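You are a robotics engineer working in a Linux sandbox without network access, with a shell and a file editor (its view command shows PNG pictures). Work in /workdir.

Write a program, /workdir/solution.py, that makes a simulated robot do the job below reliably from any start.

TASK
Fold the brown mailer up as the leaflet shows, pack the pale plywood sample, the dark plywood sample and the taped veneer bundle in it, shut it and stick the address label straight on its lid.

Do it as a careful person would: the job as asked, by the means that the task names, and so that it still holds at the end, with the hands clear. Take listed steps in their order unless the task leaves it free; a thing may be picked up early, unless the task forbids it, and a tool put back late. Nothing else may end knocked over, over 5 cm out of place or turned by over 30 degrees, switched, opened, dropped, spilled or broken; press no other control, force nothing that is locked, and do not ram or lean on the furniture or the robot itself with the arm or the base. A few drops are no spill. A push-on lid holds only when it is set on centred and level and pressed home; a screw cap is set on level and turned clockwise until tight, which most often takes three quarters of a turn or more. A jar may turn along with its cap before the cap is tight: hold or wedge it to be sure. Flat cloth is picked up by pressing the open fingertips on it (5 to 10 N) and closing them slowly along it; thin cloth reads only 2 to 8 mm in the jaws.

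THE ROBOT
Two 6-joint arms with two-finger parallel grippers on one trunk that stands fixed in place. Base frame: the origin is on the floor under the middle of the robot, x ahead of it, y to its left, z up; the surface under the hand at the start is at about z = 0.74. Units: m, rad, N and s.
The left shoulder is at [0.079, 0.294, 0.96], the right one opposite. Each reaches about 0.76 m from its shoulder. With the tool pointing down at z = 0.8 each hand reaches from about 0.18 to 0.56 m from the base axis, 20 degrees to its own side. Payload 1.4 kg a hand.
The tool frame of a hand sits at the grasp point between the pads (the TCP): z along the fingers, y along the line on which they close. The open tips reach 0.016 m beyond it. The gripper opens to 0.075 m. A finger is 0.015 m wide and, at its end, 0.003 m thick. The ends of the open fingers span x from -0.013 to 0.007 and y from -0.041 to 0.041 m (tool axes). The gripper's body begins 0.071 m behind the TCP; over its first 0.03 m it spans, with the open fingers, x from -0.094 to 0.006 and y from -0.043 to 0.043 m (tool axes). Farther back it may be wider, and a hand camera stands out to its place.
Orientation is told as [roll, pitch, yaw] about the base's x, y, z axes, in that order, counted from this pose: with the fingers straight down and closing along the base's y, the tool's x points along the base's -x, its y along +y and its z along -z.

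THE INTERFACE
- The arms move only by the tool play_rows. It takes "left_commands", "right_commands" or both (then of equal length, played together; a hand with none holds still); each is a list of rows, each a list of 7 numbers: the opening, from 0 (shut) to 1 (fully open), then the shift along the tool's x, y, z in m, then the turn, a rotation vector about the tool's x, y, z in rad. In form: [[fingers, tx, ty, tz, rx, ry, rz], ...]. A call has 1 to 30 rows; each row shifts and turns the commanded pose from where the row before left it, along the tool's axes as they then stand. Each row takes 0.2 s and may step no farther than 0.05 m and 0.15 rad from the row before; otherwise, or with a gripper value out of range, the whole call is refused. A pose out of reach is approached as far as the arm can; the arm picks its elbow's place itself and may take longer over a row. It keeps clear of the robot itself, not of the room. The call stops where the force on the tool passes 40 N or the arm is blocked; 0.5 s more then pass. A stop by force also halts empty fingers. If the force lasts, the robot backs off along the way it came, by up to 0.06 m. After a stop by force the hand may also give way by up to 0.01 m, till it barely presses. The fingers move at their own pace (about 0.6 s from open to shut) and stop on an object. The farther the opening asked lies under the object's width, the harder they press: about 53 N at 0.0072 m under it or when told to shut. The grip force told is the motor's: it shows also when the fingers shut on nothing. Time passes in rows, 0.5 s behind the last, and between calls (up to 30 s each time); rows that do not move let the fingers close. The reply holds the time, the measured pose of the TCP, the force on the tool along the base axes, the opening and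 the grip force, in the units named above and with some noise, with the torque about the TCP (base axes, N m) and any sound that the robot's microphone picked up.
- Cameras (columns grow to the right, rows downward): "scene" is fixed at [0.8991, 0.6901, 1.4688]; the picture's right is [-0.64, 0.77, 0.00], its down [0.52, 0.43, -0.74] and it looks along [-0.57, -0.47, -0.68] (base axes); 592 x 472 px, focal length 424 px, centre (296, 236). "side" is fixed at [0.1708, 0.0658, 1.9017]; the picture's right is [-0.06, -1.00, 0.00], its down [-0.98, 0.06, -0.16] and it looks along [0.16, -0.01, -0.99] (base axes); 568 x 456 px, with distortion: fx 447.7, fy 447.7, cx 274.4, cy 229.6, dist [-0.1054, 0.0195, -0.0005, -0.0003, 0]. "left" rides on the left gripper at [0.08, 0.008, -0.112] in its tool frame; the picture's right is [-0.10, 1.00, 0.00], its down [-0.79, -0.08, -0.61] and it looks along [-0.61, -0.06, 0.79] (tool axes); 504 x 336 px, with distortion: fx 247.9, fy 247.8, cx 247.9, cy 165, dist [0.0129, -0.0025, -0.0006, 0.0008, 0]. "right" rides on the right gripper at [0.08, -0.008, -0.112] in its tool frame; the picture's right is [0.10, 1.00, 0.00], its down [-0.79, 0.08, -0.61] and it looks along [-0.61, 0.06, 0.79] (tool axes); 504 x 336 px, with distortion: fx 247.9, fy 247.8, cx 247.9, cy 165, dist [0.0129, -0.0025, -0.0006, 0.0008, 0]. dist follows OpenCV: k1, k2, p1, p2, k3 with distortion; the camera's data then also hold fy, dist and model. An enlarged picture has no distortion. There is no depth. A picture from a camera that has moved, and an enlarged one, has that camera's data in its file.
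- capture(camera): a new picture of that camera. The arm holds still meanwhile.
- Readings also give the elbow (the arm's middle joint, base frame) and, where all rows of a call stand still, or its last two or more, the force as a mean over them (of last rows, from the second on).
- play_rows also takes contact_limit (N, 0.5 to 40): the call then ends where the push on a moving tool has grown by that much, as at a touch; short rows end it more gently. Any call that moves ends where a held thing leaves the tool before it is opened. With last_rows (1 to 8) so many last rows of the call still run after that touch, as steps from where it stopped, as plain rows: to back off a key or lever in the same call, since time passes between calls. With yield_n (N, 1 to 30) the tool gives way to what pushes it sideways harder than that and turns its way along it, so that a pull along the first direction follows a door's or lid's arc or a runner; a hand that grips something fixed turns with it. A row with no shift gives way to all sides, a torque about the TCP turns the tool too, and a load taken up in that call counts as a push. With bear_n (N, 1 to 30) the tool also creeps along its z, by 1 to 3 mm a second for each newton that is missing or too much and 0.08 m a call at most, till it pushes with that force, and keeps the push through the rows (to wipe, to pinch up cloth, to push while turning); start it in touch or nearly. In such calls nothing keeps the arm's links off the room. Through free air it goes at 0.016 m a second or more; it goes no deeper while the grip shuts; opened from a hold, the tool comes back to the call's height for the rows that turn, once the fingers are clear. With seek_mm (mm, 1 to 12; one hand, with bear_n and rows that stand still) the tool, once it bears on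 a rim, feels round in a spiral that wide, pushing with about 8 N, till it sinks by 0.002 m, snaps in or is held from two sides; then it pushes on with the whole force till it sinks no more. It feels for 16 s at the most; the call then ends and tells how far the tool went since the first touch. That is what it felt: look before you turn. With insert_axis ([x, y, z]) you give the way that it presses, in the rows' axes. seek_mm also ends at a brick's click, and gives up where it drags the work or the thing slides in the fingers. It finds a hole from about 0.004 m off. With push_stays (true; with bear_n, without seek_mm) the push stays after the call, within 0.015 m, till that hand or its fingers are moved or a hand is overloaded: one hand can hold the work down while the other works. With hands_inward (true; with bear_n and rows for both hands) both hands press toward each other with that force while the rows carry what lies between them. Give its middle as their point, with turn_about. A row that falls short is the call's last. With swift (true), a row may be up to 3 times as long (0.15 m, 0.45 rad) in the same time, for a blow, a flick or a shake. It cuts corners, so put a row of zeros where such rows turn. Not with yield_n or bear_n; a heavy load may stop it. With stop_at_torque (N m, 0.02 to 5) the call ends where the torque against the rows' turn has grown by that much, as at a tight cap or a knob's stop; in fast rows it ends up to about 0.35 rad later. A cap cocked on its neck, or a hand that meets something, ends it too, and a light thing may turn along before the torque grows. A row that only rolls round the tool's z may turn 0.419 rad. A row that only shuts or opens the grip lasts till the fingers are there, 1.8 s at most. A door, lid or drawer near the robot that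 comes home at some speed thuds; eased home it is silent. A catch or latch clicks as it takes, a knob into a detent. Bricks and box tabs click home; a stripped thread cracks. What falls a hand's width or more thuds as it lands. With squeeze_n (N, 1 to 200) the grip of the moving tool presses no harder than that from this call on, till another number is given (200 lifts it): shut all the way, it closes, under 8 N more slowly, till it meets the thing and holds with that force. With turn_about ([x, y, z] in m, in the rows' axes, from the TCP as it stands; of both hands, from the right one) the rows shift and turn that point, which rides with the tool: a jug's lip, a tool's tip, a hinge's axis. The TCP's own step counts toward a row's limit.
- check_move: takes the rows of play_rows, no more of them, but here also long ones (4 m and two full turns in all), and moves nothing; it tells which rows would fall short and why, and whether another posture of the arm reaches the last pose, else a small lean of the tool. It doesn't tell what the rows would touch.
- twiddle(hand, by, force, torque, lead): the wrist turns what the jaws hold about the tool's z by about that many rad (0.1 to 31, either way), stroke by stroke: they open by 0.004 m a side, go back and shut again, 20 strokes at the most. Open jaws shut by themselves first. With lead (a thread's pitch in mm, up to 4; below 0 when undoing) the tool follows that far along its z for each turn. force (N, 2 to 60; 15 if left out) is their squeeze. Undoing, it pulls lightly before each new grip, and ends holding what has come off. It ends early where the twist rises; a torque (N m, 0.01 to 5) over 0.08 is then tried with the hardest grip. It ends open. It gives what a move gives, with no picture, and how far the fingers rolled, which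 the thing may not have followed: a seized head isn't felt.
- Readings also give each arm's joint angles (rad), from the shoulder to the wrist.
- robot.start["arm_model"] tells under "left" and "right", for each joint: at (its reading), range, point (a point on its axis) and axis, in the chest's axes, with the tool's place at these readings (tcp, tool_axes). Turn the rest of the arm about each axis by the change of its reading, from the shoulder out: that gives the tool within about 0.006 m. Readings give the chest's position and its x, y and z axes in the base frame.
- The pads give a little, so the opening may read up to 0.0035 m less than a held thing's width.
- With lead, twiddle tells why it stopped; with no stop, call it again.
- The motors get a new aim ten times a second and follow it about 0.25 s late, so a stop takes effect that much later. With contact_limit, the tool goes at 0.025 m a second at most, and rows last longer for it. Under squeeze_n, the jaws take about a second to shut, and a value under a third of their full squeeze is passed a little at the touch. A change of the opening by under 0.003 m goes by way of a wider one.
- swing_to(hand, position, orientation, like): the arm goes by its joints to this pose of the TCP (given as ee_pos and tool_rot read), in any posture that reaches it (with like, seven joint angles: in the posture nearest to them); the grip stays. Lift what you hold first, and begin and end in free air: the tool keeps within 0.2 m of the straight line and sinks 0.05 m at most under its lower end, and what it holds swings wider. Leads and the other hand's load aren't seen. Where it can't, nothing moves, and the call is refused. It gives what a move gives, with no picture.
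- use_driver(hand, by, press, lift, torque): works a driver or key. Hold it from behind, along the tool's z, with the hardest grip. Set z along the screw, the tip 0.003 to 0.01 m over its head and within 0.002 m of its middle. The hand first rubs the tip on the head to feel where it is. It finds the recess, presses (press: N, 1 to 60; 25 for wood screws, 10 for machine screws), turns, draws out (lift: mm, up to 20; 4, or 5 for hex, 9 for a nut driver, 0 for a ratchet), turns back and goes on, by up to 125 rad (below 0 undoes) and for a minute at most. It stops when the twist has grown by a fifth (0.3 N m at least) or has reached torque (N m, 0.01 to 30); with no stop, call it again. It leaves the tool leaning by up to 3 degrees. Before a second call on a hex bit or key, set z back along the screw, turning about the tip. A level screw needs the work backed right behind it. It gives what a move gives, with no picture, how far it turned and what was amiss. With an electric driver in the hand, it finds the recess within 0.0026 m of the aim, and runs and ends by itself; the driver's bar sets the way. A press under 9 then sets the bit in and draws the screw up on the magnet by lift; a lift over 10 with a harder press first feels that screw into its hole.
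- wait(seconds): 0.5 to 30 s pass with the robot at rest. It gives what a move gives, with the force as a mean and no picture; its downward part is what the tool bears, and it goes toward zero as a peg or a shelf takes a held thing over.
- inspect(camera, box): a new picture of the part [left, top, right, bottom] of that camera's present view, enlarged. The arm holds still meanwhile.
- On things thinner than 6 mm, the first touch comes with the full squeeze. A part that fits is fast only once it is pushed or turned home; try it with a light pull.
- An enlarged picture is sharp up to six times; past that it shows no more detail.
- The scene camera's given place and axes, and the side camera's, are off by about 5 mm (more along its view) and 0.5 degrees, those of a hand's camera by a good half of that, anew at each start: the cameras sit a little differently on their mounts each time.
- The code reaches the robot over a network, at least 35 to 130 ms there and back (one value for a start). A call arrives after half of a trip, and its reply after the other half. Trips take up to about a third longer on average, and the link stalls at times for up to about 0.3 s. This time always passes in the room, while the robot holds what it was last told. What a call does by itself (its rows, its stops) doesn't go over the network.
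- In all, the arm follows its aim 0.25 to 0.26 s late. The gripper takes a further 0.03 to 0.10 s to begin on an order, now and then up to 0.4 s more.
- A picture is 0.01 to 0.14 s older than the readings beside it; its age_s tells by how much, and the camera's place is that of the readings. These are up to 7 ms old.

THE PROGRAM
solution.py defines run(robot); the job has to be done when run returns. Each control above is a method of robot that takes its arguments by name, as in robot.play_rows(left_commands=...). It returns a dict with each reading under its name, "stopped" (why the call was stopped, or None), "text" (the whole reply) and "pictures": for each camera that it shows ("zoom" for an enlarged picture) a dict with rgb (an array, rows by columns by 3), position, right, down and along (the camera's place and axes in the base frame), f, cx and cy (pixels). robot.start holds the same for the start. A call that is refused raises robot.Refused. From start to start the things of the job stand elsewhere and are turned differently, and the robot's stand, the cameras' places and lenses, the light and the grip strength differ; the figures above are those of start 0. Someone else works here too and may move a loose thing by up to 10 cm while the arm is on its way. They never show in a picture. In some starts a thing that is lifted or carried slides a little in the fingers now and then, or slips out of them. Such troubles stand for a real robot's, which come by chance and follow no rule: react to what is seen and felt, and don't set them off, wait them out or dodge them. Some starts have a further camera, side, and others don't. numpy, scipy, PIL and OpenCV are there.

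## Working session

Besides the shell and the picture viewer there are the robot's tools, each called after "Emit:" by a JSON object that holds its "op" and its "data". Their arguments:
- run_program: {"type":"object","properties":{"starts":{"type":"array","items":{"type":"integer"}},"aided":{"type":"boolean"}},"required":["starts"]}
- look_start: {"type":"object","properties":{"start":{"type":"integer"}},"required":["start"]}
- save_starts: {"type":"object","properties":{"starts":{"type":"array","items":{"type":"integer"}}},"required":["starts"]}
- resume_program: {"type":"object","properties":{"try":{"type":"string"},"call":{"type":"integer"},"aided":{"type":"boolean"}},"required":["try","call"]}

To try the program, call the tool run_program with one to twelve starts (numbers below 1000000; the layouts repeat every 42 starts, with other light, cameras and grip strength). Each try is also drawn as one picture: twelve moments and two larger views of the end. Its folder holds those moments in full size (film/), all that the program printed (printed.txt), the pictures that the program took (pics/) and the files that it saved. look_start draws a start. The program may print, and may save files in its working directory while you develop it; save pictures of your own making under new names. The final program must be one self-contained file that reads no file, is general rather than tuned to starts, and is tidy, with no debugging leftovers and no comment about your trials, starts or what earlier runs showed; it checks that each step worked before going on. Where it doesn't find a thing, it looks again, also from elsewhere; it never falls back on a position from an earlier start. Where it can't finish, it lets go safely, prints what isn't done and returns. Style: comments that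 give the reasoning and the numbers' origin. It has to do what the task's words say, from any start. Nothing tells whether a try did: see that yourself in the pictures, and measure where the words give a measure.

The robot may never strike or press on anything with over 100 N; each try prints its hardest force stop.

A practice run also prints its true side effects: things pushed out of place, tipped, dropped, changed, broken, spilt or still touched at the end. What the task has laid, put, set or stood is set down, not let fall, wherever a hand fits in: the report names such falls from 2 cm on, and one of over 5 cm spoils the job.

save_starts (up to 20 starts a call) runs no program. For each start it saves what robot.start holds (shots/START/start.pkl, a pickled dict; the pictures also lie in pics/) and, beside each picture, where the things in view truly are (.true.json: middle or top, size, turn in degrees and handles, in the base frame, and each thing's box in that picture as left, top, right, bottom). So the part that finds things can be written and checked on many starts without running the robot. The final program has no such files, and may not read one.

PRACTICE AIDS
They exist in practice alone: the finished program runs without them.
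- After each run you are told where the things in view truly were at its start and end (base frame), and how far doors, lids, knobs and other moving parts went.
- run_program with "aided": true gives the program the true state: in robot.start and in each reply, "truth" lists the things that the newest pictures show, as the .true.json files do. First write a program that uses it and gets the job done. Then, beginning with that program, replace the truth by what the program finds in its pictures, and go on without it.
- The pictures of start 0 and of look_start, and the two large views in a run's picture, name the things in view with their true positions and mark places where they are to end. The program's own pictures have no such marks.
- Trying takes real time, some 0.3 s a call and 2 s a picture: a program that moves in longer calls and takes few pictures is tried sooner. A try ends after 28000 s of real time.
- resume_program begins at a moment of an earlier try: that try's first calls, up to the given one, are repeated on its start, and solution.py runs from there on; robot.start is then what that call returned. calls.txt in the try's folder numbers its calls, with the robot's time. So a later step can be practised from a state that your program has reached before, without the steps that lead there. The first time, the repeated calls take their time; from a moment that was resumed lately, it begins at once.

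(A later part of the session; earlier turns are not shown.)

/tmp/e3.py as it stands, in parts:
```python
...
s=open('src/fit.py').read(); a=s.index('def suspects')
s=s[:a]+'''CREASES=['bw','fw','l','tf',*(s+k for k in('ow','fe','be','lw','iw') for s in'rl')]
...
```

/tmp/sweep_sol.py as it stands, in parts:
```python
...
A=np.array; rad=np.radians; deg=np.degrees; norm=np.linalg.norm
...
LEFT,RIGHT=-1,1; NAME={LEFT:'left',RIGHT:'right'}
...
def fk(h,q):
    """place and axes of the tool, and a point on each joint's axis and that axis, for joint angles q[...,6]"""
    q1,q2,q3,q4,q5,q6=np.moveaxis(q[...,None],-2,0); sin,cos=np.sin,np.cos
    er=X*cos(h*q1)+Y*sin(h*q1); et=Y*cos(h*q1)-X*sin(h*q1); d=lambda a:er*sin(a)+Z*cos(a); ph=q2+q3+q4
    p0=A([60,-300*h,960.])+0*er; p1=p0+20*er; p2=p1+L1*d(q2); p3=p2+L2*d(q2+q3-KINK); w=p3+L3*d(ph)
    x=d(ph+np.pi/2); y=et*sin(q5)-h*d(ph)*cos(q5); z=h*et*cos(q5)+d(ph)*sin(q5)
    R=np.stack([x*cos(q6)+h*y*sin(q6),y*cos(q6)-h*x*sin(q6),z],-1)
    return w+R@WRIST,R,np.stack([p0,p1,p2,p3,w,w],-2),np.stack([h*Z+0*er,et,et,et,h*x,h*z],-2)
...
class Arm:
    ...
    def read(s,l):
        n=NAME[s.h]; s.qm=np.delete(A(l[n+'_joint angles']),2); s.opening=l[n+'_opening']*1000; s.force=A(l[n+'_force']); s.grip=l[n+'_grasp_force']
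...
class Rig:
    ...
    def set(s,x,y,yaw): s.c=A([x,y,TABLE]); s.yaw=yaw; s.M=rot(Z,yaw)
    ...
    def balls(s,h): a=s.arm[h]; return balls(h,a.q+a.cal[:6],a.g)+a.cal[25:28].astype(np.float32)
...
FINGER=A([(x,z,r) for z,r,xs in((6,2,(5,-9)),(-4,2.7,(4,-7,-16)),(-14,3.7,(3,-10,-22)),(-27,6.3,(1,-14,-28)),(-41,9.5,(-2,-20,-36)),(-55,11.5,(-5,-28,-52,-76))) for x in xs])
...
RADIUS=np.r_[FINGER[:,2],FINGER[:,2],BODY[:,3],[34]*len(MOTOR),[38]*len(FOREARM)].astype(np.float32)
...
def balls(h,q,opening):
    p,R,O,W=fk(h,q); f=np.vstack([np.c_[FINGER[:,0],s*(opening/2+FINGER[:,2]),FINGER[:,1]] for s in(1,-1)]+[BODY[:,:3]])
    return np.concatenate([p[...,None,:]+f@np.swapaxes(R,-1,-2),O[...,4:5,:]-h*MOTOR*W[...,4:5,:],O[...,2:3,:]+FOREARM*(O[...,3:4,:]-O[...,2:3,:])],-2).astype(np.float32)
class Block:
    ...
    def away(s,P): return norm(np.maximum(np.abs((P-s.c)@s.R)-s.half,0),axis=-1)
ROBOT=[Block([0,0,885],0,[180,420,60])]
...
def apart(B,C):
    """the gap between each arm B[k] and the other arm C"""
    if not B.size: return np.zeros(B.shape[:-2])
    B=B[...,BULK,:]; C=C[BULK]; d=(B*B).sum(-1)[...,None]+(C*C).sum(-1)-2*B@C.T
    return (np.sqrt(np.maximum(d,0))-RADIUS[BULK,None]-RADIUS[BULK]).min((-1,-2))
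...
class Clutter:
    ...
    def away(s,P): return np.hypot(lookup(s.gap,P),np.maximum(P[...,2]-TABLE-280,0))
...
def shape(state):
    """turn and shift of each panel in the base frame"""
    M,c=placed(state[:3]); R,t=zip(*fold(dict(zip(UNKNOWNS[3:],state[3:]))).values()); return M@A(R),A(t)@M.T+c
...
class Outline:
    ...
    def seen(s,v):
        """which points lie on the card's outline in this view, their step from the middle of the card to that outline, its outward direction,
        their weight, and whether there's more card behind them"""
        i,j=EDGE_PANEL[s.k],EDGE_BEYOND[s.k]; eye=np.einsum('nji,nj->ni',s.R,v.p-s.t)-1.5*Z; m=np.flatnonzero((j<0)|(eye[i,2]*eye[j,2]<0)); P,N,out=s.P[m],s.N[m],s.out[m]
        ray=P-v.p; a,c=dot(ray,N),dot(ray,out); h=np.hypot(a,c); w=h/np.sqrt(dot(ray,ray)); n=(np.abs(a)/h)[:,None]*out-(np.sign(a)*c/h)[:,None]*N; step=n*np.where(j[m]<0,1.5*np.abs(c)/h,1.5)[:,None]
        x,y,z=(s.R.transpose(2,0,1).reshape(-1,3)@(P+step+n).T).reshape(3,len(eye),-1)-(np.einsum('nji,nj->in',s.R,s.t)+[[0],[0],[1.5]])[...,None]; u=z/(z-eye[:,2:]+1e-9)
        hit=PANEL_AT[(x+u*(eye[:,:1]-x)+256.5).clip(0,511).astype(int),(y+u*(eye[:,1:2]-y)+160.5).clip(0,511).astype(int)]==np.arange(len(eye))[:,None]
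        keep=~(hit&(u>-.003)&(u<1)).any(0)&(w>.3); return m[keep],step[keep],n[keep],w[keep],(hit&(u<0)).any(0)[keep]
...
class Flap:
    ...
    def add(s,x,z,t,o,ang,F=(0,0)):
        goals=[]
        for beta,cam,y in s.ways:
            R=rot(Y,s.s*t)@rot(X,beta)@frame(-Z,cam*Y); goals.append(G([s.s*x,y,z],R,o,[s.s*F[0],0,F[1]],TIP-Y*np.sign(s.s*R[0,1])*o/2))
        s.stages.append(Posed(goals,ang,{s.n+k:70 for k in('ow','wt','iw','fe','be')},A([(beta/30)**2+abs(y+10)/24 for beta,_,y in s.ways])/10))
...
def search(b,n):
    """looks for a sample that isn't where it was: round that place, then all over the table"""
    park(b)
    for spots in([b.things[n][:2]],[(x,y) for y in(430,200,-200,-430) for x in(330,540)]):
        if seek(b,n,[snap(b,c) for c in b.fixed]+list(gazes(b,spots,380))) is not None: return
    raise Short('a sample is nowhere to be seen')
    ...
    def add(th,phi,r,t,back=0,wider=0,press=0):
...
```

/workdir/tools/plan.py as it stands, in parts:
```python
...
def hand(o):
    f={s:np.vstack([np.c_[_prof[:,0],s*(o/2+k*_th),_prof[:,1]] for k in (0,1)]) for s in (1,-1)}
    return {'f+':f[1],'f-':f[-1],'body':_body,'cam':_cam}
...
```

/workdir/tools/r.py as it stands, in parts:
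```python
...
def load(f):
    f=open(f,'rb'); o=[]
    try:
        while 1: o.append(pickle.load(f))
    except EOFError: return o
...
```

```bash
cd /workdir; cat > /tmp/t.py <<'E'
exec(open('/workdir/tools/r.py').read())
names=['f']*(2*len(FINGER))+['body']*12+['hand']*3+['cam']*3+['motor']*2+[f'fore{i}' for i in range(6)]+[f'up{i}' for i in range(5)]
def allballs(h,q,o): O=fk(h,q)[2]; return np.r_[balls(h,q,o),O[1]+np.linspace(0,.8,5)[:,None]*(O[2]-O[1])]
RR=np.r_[RADIUS,[38]*5]; seen=set()
for d in sorted(glob.glob('/workdir/runs/0[4-6]*/rec.pkl')):
    try: r=load(d)
    except Exception: continue
    for e in r:
        try: t=e[2]['text']
        except Exception: continue
        m=re.search(r"(left|right) hand[^\n]*?(robot's body|other arm)",t)
        if not m: continue
        h=LEFT if m[1]=='left' else RIGHT; Q={k:np.delete(A(e[2][NAME[k]+'_joint angles']),2) for k in NAME}; B={k:allballs(k,Q[k],e[2][NAME[k]+'_opening']*1000) for k in NAME}
        key=(d,m[2],tuple((Q[h]*4).round()))
        if key in seen: continue
        seen.add(key)
        if 'other' in m[2]:
            D=norm(B[h][:,None]-B[-h],axis=-1)-RR[:,None]-RR; i,j=np.unravel_index(D.argmin(),D.shape); print(d[14:27],m[1],'ARM',names[i],names[j],round(D.min()),'apart',apart(B[h][None,:-5],B[-h][:-5]).round(),B[h][i].round(),B[-h][j].round())
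        else:
            k=np.argsort(B[h][:-5,0]-RR[:-5]+np.where(np.abs(B[h][:-5,1])>330,999,0))[:1]; g=ROBOT[0].away(B[h][:-5])-RR[:-5]; print(d[14:27],m[1],'BODY',deg(Q[h]).round(),[(names[i],B[h][i].round()) for i in(*k,g.argmin())],round(g.min()))
E
python3 /tmp/t.py
```

```text
045_start33/r left ARM f motor 29 apart [29.] [ 381. -141. 1027.] [ 332. -191. 1006.]
045_start33/r left ARM cam motor -4 apart [-4.] [ 360. -155. 1032.] [ 332. -191. 1006.]
048_start75/r left BODY [ 59.  41. 138. -48.  96. -84.] [('fore0', array([ 161.,  135., 1159.])), ('fore5', array([194.,  80., 915.]))] -24
050_start243/ left ARM body fore5 11 apart [11.] [497.  13. 973.] [ 501.  -42. 1002.]
050_start33/r left ARM f motor 11 apart [11.] [488.  46. 952.] [515.   1. 933.]
051_start117/ left BODY [ 62.  43. 128. -31. 118. -61.] [('fore0', array([ 154.,  125., 1154.])), ('fore5', array([200.,  38., 922.]))] -18
051_start159/ left BODY [ 62.  43. 127. -30. 119. -59.] [('fore0', array([ 153.,  124., 1154.])), ('fore5', array([200.,  33., 923.]))] -18
052_start33/r left BODY [ 62.  44. 127. -33. 119. -60.] [('fore0', array([ 155.,  121., 1151.])), ('fore5', array([201.,  35., 918.]))] -17
052_start37/r right ARM motor fore1 44 apart [44.] [ 304.   72. 1008.] [ 341.  172. 1053.]
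052_start37/r left ARM fore1 motor 41 apart [41.] [ 362.  170. 1012.] [ 301.   75. 1015.]
053_start117/ left BODY [ 62.  43. 128. -32. 118. -61.] [('fore0', array([ 154.,  125., 1154.])), ('fore5', array([200.,  38., 922.]))] -18
053_start41/r right BODY [ 65.  45. 123. -34. 106. -76.] [('fore0', array([ 148., -114., 1148.])), ('fore5', array([196., -15., 921.]))] -22
053_start75/r left BODY [ 62.  43. 128. -32. 118. -61.] [('fore0', array([ 154.,  125., 1155.])), ('fore5', array([201.,  39., 922.]))] -17
057_start33/r left BODY [ 61.  29. 120.  -2. 123.  39.] [('fore0', array([ 132.,  169., 1190.])), ('cam', array([186.,  -6., 820.]))] -14
057_start33/r left BODY [ 61.  29. 123.  -6. 123.  40.] [('fore0', array([ 131.,  172., 1192.])), ('cam', array([184.,  -5., 816.]))] -12
059_start75/r right ARM f f 32 apart [41.] [411.  21. 777.] [446.   9. 800.]
060_start26/r right BODY [ 20.  10. 155.   7.  59. -84.] [('fore0', array([ 122., -277., 1220.])), ('f', array([ 186., -158.,  844.]))] -6
060_start26/r right BODY [ 20.  10. 155.   7.  59. -84.] [('fore0', array([ 123., -277., 1220.])), ('f', array([ 188., -158.,  843.]))] -4
061_start26/r right BODY [ 16.  12. 156.   6.  53. -90.] [('fore0', array([ 132., -280., 1218.])), ('f', array([ 187., -168.,  845.]))] -4
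061_start26/r right BODY [ 16.  13. 154.   8.  53. -90.] [('fore0', array([ 135., -279., 1218.])), ('f', array([ 188., -167.,  845.]))] -4
062_start26/r right BODY [ 10.  12. 157.   7.  52. -95.] [('fore0', array([ 132., -287., 1219.])), ('f', array([ 186., -184.,  843.]))] -6
062_start26/r right BODY [ 10.  10. 157.   6.  52. -95.] [('fore0', array([ 127., -288., 1220.])), ('f', array([ 188., -184.,  843.]))] -3
063_start5/re right ARM motor f 15 apart [53.] [ 275.  218. 1002.] [ 243.  240. 1035.]
063_start5/re right ARM motor f 0 apart [35.] [ 306.  253. 1013.] [ 311.  279. 1037.]
063_start5/re right BODY [ 99.  -5. 114.  64. 116.  81.] [('cam', array([ -65.,  -66., 1020.])), ('f', array([ 64., -65., 946.]))] -1
068_start258/ left ARM motor hand 26 apart [26.] [414. 105. 932.] [488.  52. 926.]
068_start258/ right ARM body motor 17 apart [17.] [476. 115. 919.] [413. 106. 934.]
069_start261/ right BODY [ 59.  21. 128.   9.  85. -14.] [('fore0', array([ 118., -203., 1207.])), ('f', array([182.,  -7., 842.]))] -9
069_start267/ right ARM fore5 up3 24 apart [58.] [230. 165. 994.] [ 189.  232. 1056.]
069_start268/ left ARM f motor 27 apart [54.] [ 279.  268. 1086.] [ 263.  227. 1041.]
069_start268/ left ARM f motor 8 apart [8.] [ 253.  232. 1122.] [ 241.  188. 1093.]
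069_start268/ left ARM f motor 24 apart [52.] [ 277.  268. 1080.] [ 259.  229. 1038.]
069_start268/ left ARM f motor 9 apart [9.] [ 245.  240. 1102.] [ 237.  190. 1089.]
069_start268/ left ARM f motor 41 apart [67.] [ 281.  278. 1093.] [ 258.  231. 1036.]
069_start271/ right ARM motor f 15 apart [15.] [ 304.  223. 1081.] [ 332.  257. 1122.]
069_start271/ right ARM motor body 15 apart [15.] [ 294.  220. 1082.] [ 276.  257. 1130.]
069_start271/ right ARM motor f 15 apart [15.] [ 309.  222. 1081.] [ 333.  257. 1124.]
```

```bash
cd /workdir; python3 - <<'E'
import cv2,numpy as np,glob
a=[cv2.imread(f) for f in('shots/9/pics/000_scene.png','shots/9/pics/000_side.png')+tuple(sorted(glob.glob('runs/069_start261/film/*'))[7:8])]
print([None if i is None else i.shape for i in a]); a=[cv2.resize(i,None,fx=480/i.shape[0],fy=480/i.shape[0]) for i in a if i is not None]; cv2.imwrite('view/s.png',np.hstack(a))
E
```

```text
[(472, 592, 3), (456, 568, 3), (400, 640, 3)]
```

View /workdir/view/s.png

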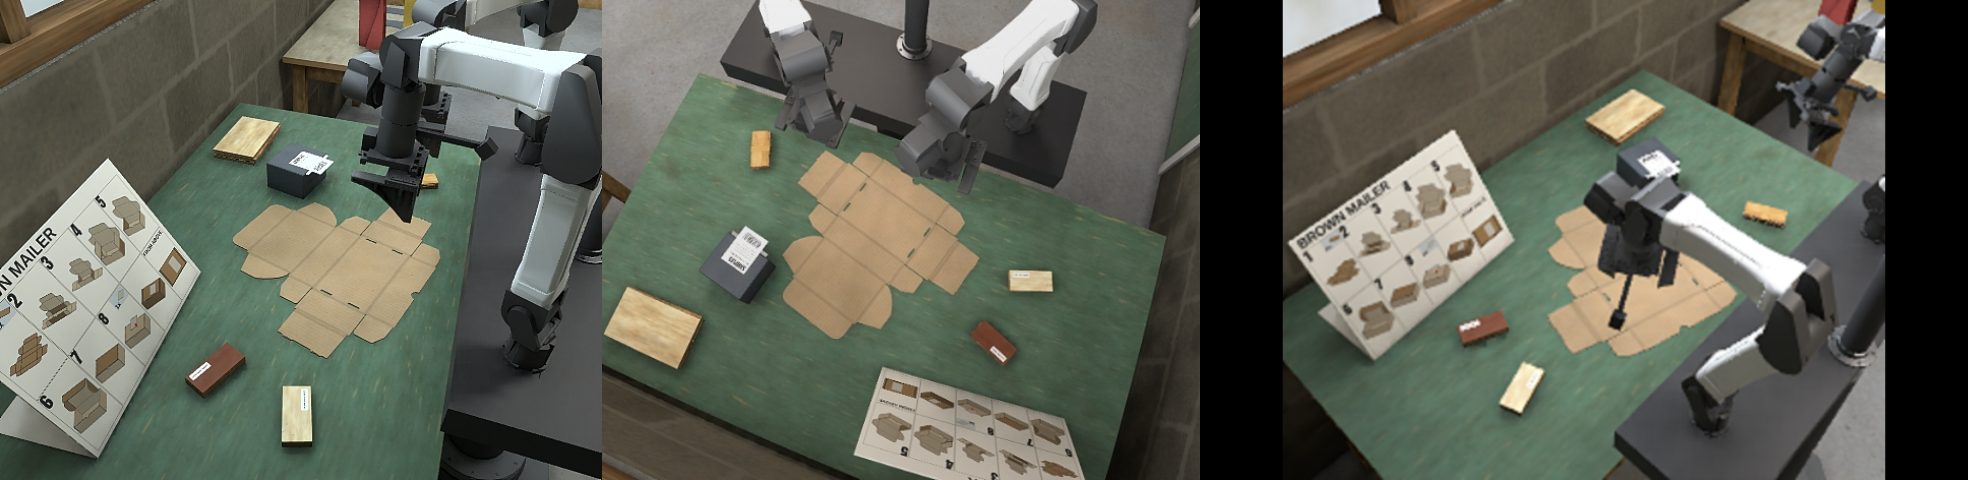

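```bash
cd /workdir && wc -l src/*.py && cat src/lib.py
```

```text
   115 src/dev.py
   134 src/end.py
    91 src/end_v1.py
    97 src/end_v2.py
   115 src/end_v3.py
   119 src/end_v4.py
   123 src/fit.py
    31 src/geo.py
    26 src/kin.py
   204 src/lib.py
   126 src/lib_v1.py
   170 src/lib_v3.py
   376 src/ops.py
    30 src/ops_v1.py
   100 src/ops_v2.py
   108 src/ops_v3.py
   237 src/ops_v4.py
   253 src/ops_v5.py
   273 src/ops_v6.py
   299 src/ops_v7.py
   356 src/ops_v8.py
   366 src/ops_v9.py
   175 src/plan.py
   151 src/plan_v1.py
    86 src/see.py
   123 src/vis.py
    47 src/x0.py
    41 src/x1.py
    54 src/x10.py
    51 src/x11.py
    23 src/x12.py
    60 src/x13.py
   106 src/x14.py
   113 src/x15.py
   115 src/x16.py
   136 src/x17.py
   138 src/x18.py
    19 src/x2.py
    21 src/x3.py
    22 src/x4.py
    21 src/x5.py
    18 src/x6.py
    47 src/x7.py
    50 src/x8.py
    52 src/x9.py
    15 src/xc.py
    12 src/xt.py
  5445 total
import numpy as np, cv2, time, copy, pickle, os, re
from scipy.spatial.transform import Rotation as Rot
from functools import lru_cache
from scipy.sparse import coo_matrix
from scipy.sparse.csgraph import dijkstra
np.set_printoptions(precision=1,suppress=True,linewidth=200)
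A=np.array; rad=np.radians; deg=np.degrees; norm=np.linalg.norm
START=int((os.path.basename(os.getcwd())+'start0').split('start')[1]); VAR=START//42
LOG=open('log.txt','w'); REC=open('rec.pkl','wb')
def log(*a): print(*a,file=LOG,flush=True)
def unit(v): v=A(v,float); return v/norm(v)
def expm(v): return cv2.Rodrigues(A(v,float))[0]
def logm(R): return Rot.from_matrix(R).as_rotvec()
def rot(ax,d): return expm(unit(ax)*rad(d))
def frame(z,x):
    z=unit(z); x=unit(A(x,float)-z*(z@A(x,float))); return np.stack([x,np.cross(z,x),z],1)
def dirv(tilt,az): return A([np.sin(rad(tilt))*np.cos(rad(az)),np.sin(rad(tilt))*np.sin(rad(az)),-np.cos(rad(tilt))])
def aim(tilt,az,roll=0):
    """tool pointing toward az, tilt from straight down; roll 0 has the camera underneath/behind, +90 on the left of the pointing way"""
    return frame(dirv(tilt,az),dirv(tilt-90,az))@rot(Z,roll)
X,Y,Z=np.eye(3)
TIP=A([2.,0,15]); KJ=A([80,80,80,10,10,10.]); DEAD=rad([.24,.68,.42,.3,.4,.4]); TABLE=740.; GIVE=A([.001,.001,.0008,.006,.006,.006])
LIM=A([[-2.583,3.019],[-1.536,2.059],[.035,3.054],[-1.536,1.536],[.035,3.107],[-2.059,2.059]])
LEFT,RIGHT=-1,1; NAME={LEFT:'left',RIGHT:'right'}
L1,L2,L3,KINK,WRIST=264.,252.3,73.5,.2405,A([44.,0,167.])
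class Short(Exception): pass
class Stopped(Short): pass
def fk(h,q):
    """place and axes of the tool, and a point on each joint's axis and that axis, for joint angles q[...,6]"""
    q1,q2,q3,q4,q5,q6=np.moveaxis(q[...,None],-2,0); sin,cos=np.sin,np.cos
    er=X*cos(h*q1)+Y*sin(h*q1); et=Y*cos(h*q1)-X*sin(h*q1); d=lambda a:er*sin(a)+Z*cos(a); ph=q2+q3+q4
    p0=A([60,-300*h,960.])+0*er; p1=p0+20*er; p2=p1+L1*d(q2); p3=p2+L2*d(q2+q3-KINK); w=p3+L3*d(ph)
    x=d(ph+np.pi/2); y=et*sin(q5)-h*d(ph)*cos(q5); z=h*et*cos(q5)+d(ph)*sin(q5)
    R=np.stack([x*cos(q6)+h*y*sin(q6),y*cos(q6)-h*x*sin(q6),z],-1)
    return w+R@WRIST,R,np.stack([p0,p1,p2,p3,w,w],-2),np.stack([h*Z+0*er,et,et,et,h*x,h*z],-2)
def ik(h,p,R):
    """joint angles for poses p[...,3], R[...,3,3] and the least distance to a joint's end (below 0: out of reach)"""
    w=p-R@WRIST-[60,-300*h,960]; az=np.arctan2(w[...,1],w[...,0]); er=np.stack([np.cos(az),np.sin(az),0*az],-1); et=np.cross(Z,er)
    dot=lambda a,b:(a*b).sum(-1); x,z=R[...,0],R[...,2]
    be=np.arcsin(np.clip(dot(z,et),-1,1)); ph=np.arctan2(dot(z,er),z[...,2])%(2*np.pi)
    n=-er*np.cos(ph)[...,None]+Z*np.sin(ph)[...,None]; ro=np.arctan2(dot(x,np.cross(n,z)),-dot(x,n))
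    r=dot(w,er)-20-L3*np.sin(ph); u=w[...,2]-L3*np.cos(ph); c=(r*r+u*u-L1*L1-L2*L2)/(2*L1*L2); e=np.arccos(np.clip(c,-1,1))
    q2=np.arctan2(r,u)-np.arctan2(L2*np.sin(e),L1+L2*np.cos(e)); q=np.stack([h*az,q2,e+KINK,ph-q2-e-KINK,np.pi/2-h*be,h*ro],-1)
    return q,np.minimum(np.minimum(q-LIM[:,0],LIM[:,1]-q).min(-1),2*(.97-c))
class G:
    """goal of a hand: tool point pt at p with axes R (box frame), opening g in mm, pressing with F"""
    def __init__(s,p,R,g=0,F=(0,0,0),pt=TIP): s.p=A(p,float); s.R=R; s.g=g; s.F=A(F,float); s.pt=A(pt,float)
    def but(s,**k):
        d=dict(p=s.p,R=s.R,g=s.g,F=s.F,pt=s.pt); d.update(k); return G(**d)
    def by(s,*d,**k): return s.but(p=s.p+A(d),**k)
    def side(s,h):
        if h==RIGHT: return s
        m=A([-1,1,1]); t=A([1,-1,1]); return G(s.p*m,m[:,None]*s.R*t,s.g,s.F*m,s.pt*t)
def mount(h): return frame([-.609,h*.0597,.791],[h*.0975,.9952,0]),A([80,-8.*h,-111.6])
def weight(O,W,hand):
    """torque of the arm's own weight about each joint, N m"""
    c=A([O[0],(O[1]+O[2])/2,(O[2]+O[3])/2,O[4],O[4],hand]); m=A([0,1.2,1,.5,0,.9])*.00981
    M=np.cumsum(m[::-1])[::-1]; lever=np.cumsum((c*m[:,None])[::-1],0)[::-1]-O*M[:,None]
    return lever[:,0]*W[:,1]-lever[:,1]*W[:,0]
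# spread of the hidden errors: joint zeros, joint give per N m, joint play, link lengths, base tilt, base shift, camera turn, camera shift
SPREAD=np.r_[rad([2,1.5,1.5,2.5,1.5,4]),0,.001,.001,.005,.005,0,rad([.06]*6),[2]*5,rad([.5,.5]),12,12,4,rad([.25]*3),3,3,3]
USUAL=np.r_[[0]*6,0,.0009,.0005,.005,.005,0,rad([-.13,-.04,-.01,0,-.07,-.04]),[0]*16]
def true_pose(h,q,play,cal):
    p,R,O,W=fk(h,q); p,R,O,W=fk(h,q+cal[:6]+cal[6:12]*weight(O,W,p+R@[-44,0,-90.])+cal[12:18]*play/DEAD)
    d=O[1:5]-O[:4]; p=p+cal[18:22]@(d/norm(d,axis=1)[:,None])+cal[22]*W[1]; Q=expm([cal[23],cal[24],0])
    return O[0]+Q@(p-O[0])+cal[25:28],Q@R
def true_camera(h,q,play,cal):
    p,R=true_pose(h,q,play,cal); Rm,pm=mount(h); return R@expm(cal[28:31])@Rm,p+R@(pm+cal[31:34])
class Arm:
    def __init__(s,h,start): s.h=h; s.cal=USUAL.copy(); s.doubt=np.eye(len(USUAL)); s.read(start); s.g=s.opening; s.rest(); s.astray=False
    def pose(s,q): return true_pose(s.h,q,s.play,s.cal)
    def solve(s,p,R,q):
        """joint readings that truly put the tool at p, R; q is a posture near by"""
        for _ in range(2):
            pt,Rt=s.pose(q); pn,Rn,_,_=fk(s.h,q); q,m=ik(s.h,p+pn-pt,R@Rt.T@Rn)
        return q,m
    def read(s,l):
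        n=NAME[s.h]; s.qm=np.delete(A(l[n+'_joint angles']),2); s.opening=l[n+'_opening']*1000; s.force=A(l[n+'_force']); s.grip=l[n+'_grasp_force']
    def rest(s): s.q=s.qm.copy(); s.qc=s.qm.copy(); s.F=np.zeros(3); s.play=np.zeros(6); s.bend=np.zeros(6); s.trim=np.zeros(6); s.pt=TIP
    def state(s): return {k:getattr(s,k) for k in('q','qc','F','play','bend','trim','pt','g','cal')}
class Rig:
    def __init__(s,robot):
        s.r=robot; s.last=robot.start; s.arm={h:Arm(h,robot.start) for h in NAME}; s.th={}; s.ang={k:0 for k in UNKNOWNS[3:]}; s.held={}; s.nz=0; s.clicks=0
        s.cams=dict(robot.start['pictures']); s.blocks={}; s.things={}; s.packed={}; s.latched=set(); s.shun={}; s.fixed={c:np.zeros(6) for c in('scene','side') if c in s.cams}
        s.real=dict(s.ang); s.known=dict(s.ang); s.stuck=False
        s.truth()
    def truth(s):
        for t in s.last.get('truth',[]):
            s.th[t['name']]=t
            if t['name']=='brown mailer': s.real['tilt']=float(t['tilt']*(t['tilt']>2))
            if 'now' in t: s.real[''.join(w[0] for w in t['name'].split()[2:])]=t['now']
    def box(s):
        m=s.th['brown mailer']; s.set(m['centre'][0]*1000,m['centre'][1]*1000,(m['yaw']+270)%360-270)
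    def set(s,x,y,yaw): s.c=A([x,y,TABLE]); s.yaw=yaw; s.M=rot(Z,yaw)
    def into(s,g,pose):
        """a goal given in the frame of a thing at this pose, in the mailer's frame"""
        M=s.M.T@rot(Z,pose[2]); return g.but(p=s.M.T@([*pose[:2],TABLE]-s.c)+M@g.p,R=M@g.R,F=M@g.F)
    def world(s,x,y,yaw): return (*(s.c+s.M@[x,y,0])[:2],s.yaw+yaw)
    def at(s,h,pt=TIP):
        p,R=s.arm[h].pose(s.arm[h].qm-s.arm[h].bend); return s.M.T@(p+R@pt-s.c)
    def axes(s,h): return s.M.T@s.arm[h].pose(s.arm[h].qm-s.arm[h].bend)[1]
    def goal(s,h,pt=TIP):
        a=s.arm[h]; p,R=a.pose(a.q); return G(s.M.T@(p+R@pt-s.c),s.M.T@R,a.g,s.M.T@a.F,pt)
    def need(s,h):
        """the further force that would bring the tool point to its goal"""
        a=s.arm[h]; p,R,O,W=fk(h,a.q); J=np.cross(W,p+R@a.pt-O); C=J.T@(J/KJ[:,None])/1000+1.5*np.eye(3)
        return s.M.T@np.linalg.solve(C,s.M@(s.goal(h,a.pt).p-s.at(h,a.pt)))
    def go(s,T,v=40,tag='',hold=0,w=0.12,rows=1,tries=1,**k):
        T={h:(g if isinstance(g,list) else [g]) for h,g in T.items()}
        seq={h:[] for h in T}; cur={h:s.arm[h].state() for h in T}
        for i in range(max(map(len,T.values()))):
            n=rows; leg={}
            for h,gs in T.items():
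                g=gs[min(i,len(gs)-1)]; c=cur[h]; p,R=s.arm[h].pose(c['q']); p=p+R@g.pt
                dp=s.c+s.M@g.p-p; dr=logm(R.T@s.M@g.R); dF=s.M@g.F-c['F']; leg[h]=(g,p,R,dp,dr,dF,c['F'],c['g'],c['pt'])
                n=max(n,int(np.ceil(max(norm(dp)/v,norm(dr)/w,norm(dF)/5)-1e-3)))
            for h,(g,p,R,dp,dr,dF,F0,g0,pt0) in leg.items():
                for j in range(1,n+1):
                    u=j/n; c=cur[h]; Q=R@expm(dr*u); P=p+dp*u; q,m=s.arm[h].solve(P-Q@g.pt,Q,c['q'])
                    if m<-.03: raise Short(f'{tag} {h} ik {deg(m):.0f} leg {i} {deg(q).round()}')
                    pn,Rn,O,W=fk(h,q); F=F0+dF*u; play=np.clip(c['play']+2*(q-c['q']),-DEAD,DEAD)
                    J=np.cross(W,pn+Rn@(pt0+(g.pt-pt0)*u)-O); tau=J@F/1000; tau*=min(1,92/(norm(tau*(1/KJ+GIVE)@J)+1e-6))
                    qc=np.clip(q+play+c['trim']+tau*(1/KJ+GIVE),LIM[:,0]+.01,LIM[:,1]-.01)
                    cur[h]=dict(q=q,bend=tau*GIVE,trim=c['trim'],qc=qc,F=F,play=play,pt=g.pt,g=g0+(g.g-g0)*u); seq[h].append(cur[h])
        for h in seq: seq[h]+=[seq[h][-1]]*hold
        others={h:s.goal(h,a.pt) for h,a in s.arm.items() if h not in T and a.F.any()}
        try: s.play(seq,tag,**k)
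        except Stopped:
            tries+=.75*(tries>0 and 'left the tool' in s.last['text'])
            if tries<1: raise
            if others: s.go(others,tries=.9)
            left={h:g[int(np.argmin([norm(e.p-s.at(h,e.pt)) for e in g])):] for h,g in T.items()}; s.go(left,v=v*.7,tag=tag,hold=hold,w=w,tries=tries-1,**k)
    def exact(s,h,g,within=1.2,**k):
        """goes to a goal in free air and takes out what the joints' friction leaves"""
        s.go({h:g},**k); a=s.arm[h]
        for _ in range(4):
            if max(norm(s.at(h,pt)-s.goal(h,pt).p) for pt in(TIP+Y*a.g/2,TIP-Y*a.g/2))<within: break
            e=np.clip(a.q-a.qm,-.02,.02); s.play({h:[dict(a.state(),trim=a.trim+e,qc=a.qc+e)]},'')
    def grip(s,h,g,hold=1,**k):
        a=s.arm[h]; s.go({h:s.goal(h,a.pt).but(g=g)},hold=hold,**k)
    def joints(s,Q,g=None,tag=''):
        seq={}
        for h,way in Q.items():
            a=s.arm[h]; q0,play=a.q,a.play; seq[h]=[]
            for q in np.atleast_2d(way):
                play=np.clip(play+2*(q-q0),-DEAD,DEAD); n=int(np.ceil(np.abs(q-q0).max()/.1))
                seq[h]+=[dict(q=v,qc=v+play,F=np.zeros(3),play=play,bend=np.zeros(6),trim=np.zeros(6),pt=TIP,g=a.g if g is None else g) for v in np.linspace(q0,q,n+1)[1:]]; q0=q
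        n=max(map(len,seq.values()))
        if n: s.play({h:v+v[-1:]*(n-len(v)) for h,v in seq.items() if v},tag)
    def anchor(s,h):
        """rows are relative; after one that fell short, a swing to the present pose makes the commanded pose known again"""
        a=s.arm[h]; p,R,_,_=fk(h,a.qc); before=a.qm-a.qc
        try: s.last={**s.last,**s.r.swing_to(hand=NAME[h],position=list(p/1000),orientation=list(Rot.from_matrix(R@np.diag([-1,1,-1])).as_euler('xyz')),like=list(np.insert(a.qc,2,0)))}
        except s.r.Refused as e: a.astray=True; return log('anchor refused',e)
        a.read(s.last); a.astray=False; log('anchor',s.last['t'],deg(before),deg(a.qm-a.qc),s.last['stopped'] or '')
    def balls(s,h): a=s.arm[h]; return balls(h,a.q+a.cal[:6],a.g)+a.cal[25:28].astype(np.float32)
    def play(s,seq,tag,**k):
        T=seq; h=list(T)[0]
        steps=[]; first=prev={h:s.arm[h].state() for h in T}
        for i in range(len(seq[h])):
            ends={h:(fk(h,prev[h]['qc']),fk(h,seq[h][i]['qc'])) for h in T}
            n=int(np.ceil(max(max(norm(b[0]-a[0])/48,norm(logm(a[1].T@b[1]))/.145,1e-3) for a,b in ends.values())))
            for j in range(1,n+1): steps.append({h:dict(seq[h][i],qc=prev[h]['qc']+(seq[h][i]['qc']-prev[h]['qc'])*j/n) for h in T})
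            prev={h:seq[h][i] for h in T}
        for i in range(0,len(steps),30):
            kw={NAME[h]+'_commands':[] for h in T}
            for st in steps[i:i+30]:
                for h,c in st.items():
                    a=s.arm[h]; p,R,_,_=fk(h,a.qc); p1,R1,_,_=fk(h,c['qc']); a.__dict__.update(c)
                    kw[NAME[h]+'_commands'].append([float(np.clip(c['g']/75,0,1)),*(R.T@(p1-p)/1000),*logm(R.T@R1)])
            s.last=s.r.play_rows(**kw,**k); s.truth()
            for a in s.arm.values(): a.read(s.last)
            extra=[l for l in s.last['text'].split('\n') if len(l)>100 or not l.startswith(('t:','left_','right_','chest','left joints','right joints','stops so far'))]
            if extra: log('   !!',' | '.join(extra)[:400])
            reset=any('commanded pose is now' in l for l in extra)
            text=s.last['text']; s.clicks+='click' in text
            if reset:
                for h in s.arm: s.arm[h].rest(); s.anchor(h)
                s.last['text']=text
            pickle.dump((tag,{**{h:a.state() for h,a in s.arm.items()},'th':s.th,'ang':s.real,'box':(*s.c[:2],s.yaw)},{a:b for a,b in s.last.items() if a!='pictures'}),REC); REC.flush()
            if reset: s.show(tag,T); log('   q',deg(s.arm[h].qm).round()); raise Stopped('stopped')
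            short=re.findall(r'(left|right) hand out of reach.*?row (\d+).*?short by ([\d.]+) m',s.last['text'])
            if short:
                k=i+min(int(row) for _,row,_ in short)-1
                for h in T:
                    a=s.arm[h]; a.__dict__.update(steps[k]); before=steps[k-1][h] if k else first[h]; lack=max([float(m)*1000 for n,_,m in short if n==NAME[h]],default=0)
                    a.qc=a.qc+(before['qc']-a.qc)*min(1,lack/(norm(fk(h,a.qc)[0]-fk(h,before['qc'])[0])+1e-6)); a.astray=a.astray or lack>0
                s.show(tag,T)
                if all(norm(s.arm[h].F)>3 for h in T): return
                for h in T:
                    if s.arm[h].astray: s.arm[h].rest(); s.anchor(h)
                raise Short('short')
        if tag: s.show(tag,T)
    def show(s,tag='',T=(LEFT,RIGHT)):
        o=f"{tag} {s.last['t']}"; f=lambda v:' '.join(f'{x:.0f}' for x in v)
        for h in T:
            a=s.arm[h]; t=s.at(h,a.pt)
            o+=f" {NAME[h][0].upper()}[{f(t)}] d[{f(t-s.goal(h,a.pt).p)}] F[{f(s.M.T@a.force)}]"+(f" o{a.opening:.0f}" if a.opening>.5 else '')
        if 'brown mailer' in s.th:
            m=s.th['brown mailer']; t=f" box[{f(s.M.T@(A(m['centre'])*1000-s.c))}]{m['yaw']-s.yaw:.0f}/{m['tilt']}".replace('-0','0')
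            if t!=getattr(s,'bt',''): o+=t
            s.bt=t
        old=getattr(s,'shown',{}); log(o.replace('-0','0'),' '.join(f'{k}={v:.0f}' for k,v in sorted(s.real.items()) if abs(v-old.get(k,0))>1.9))
        s.shown={k:(v if abs(v-old.get(k,0))>1.9 else old.get(k,0)) for k,v in s.real.items()}
```

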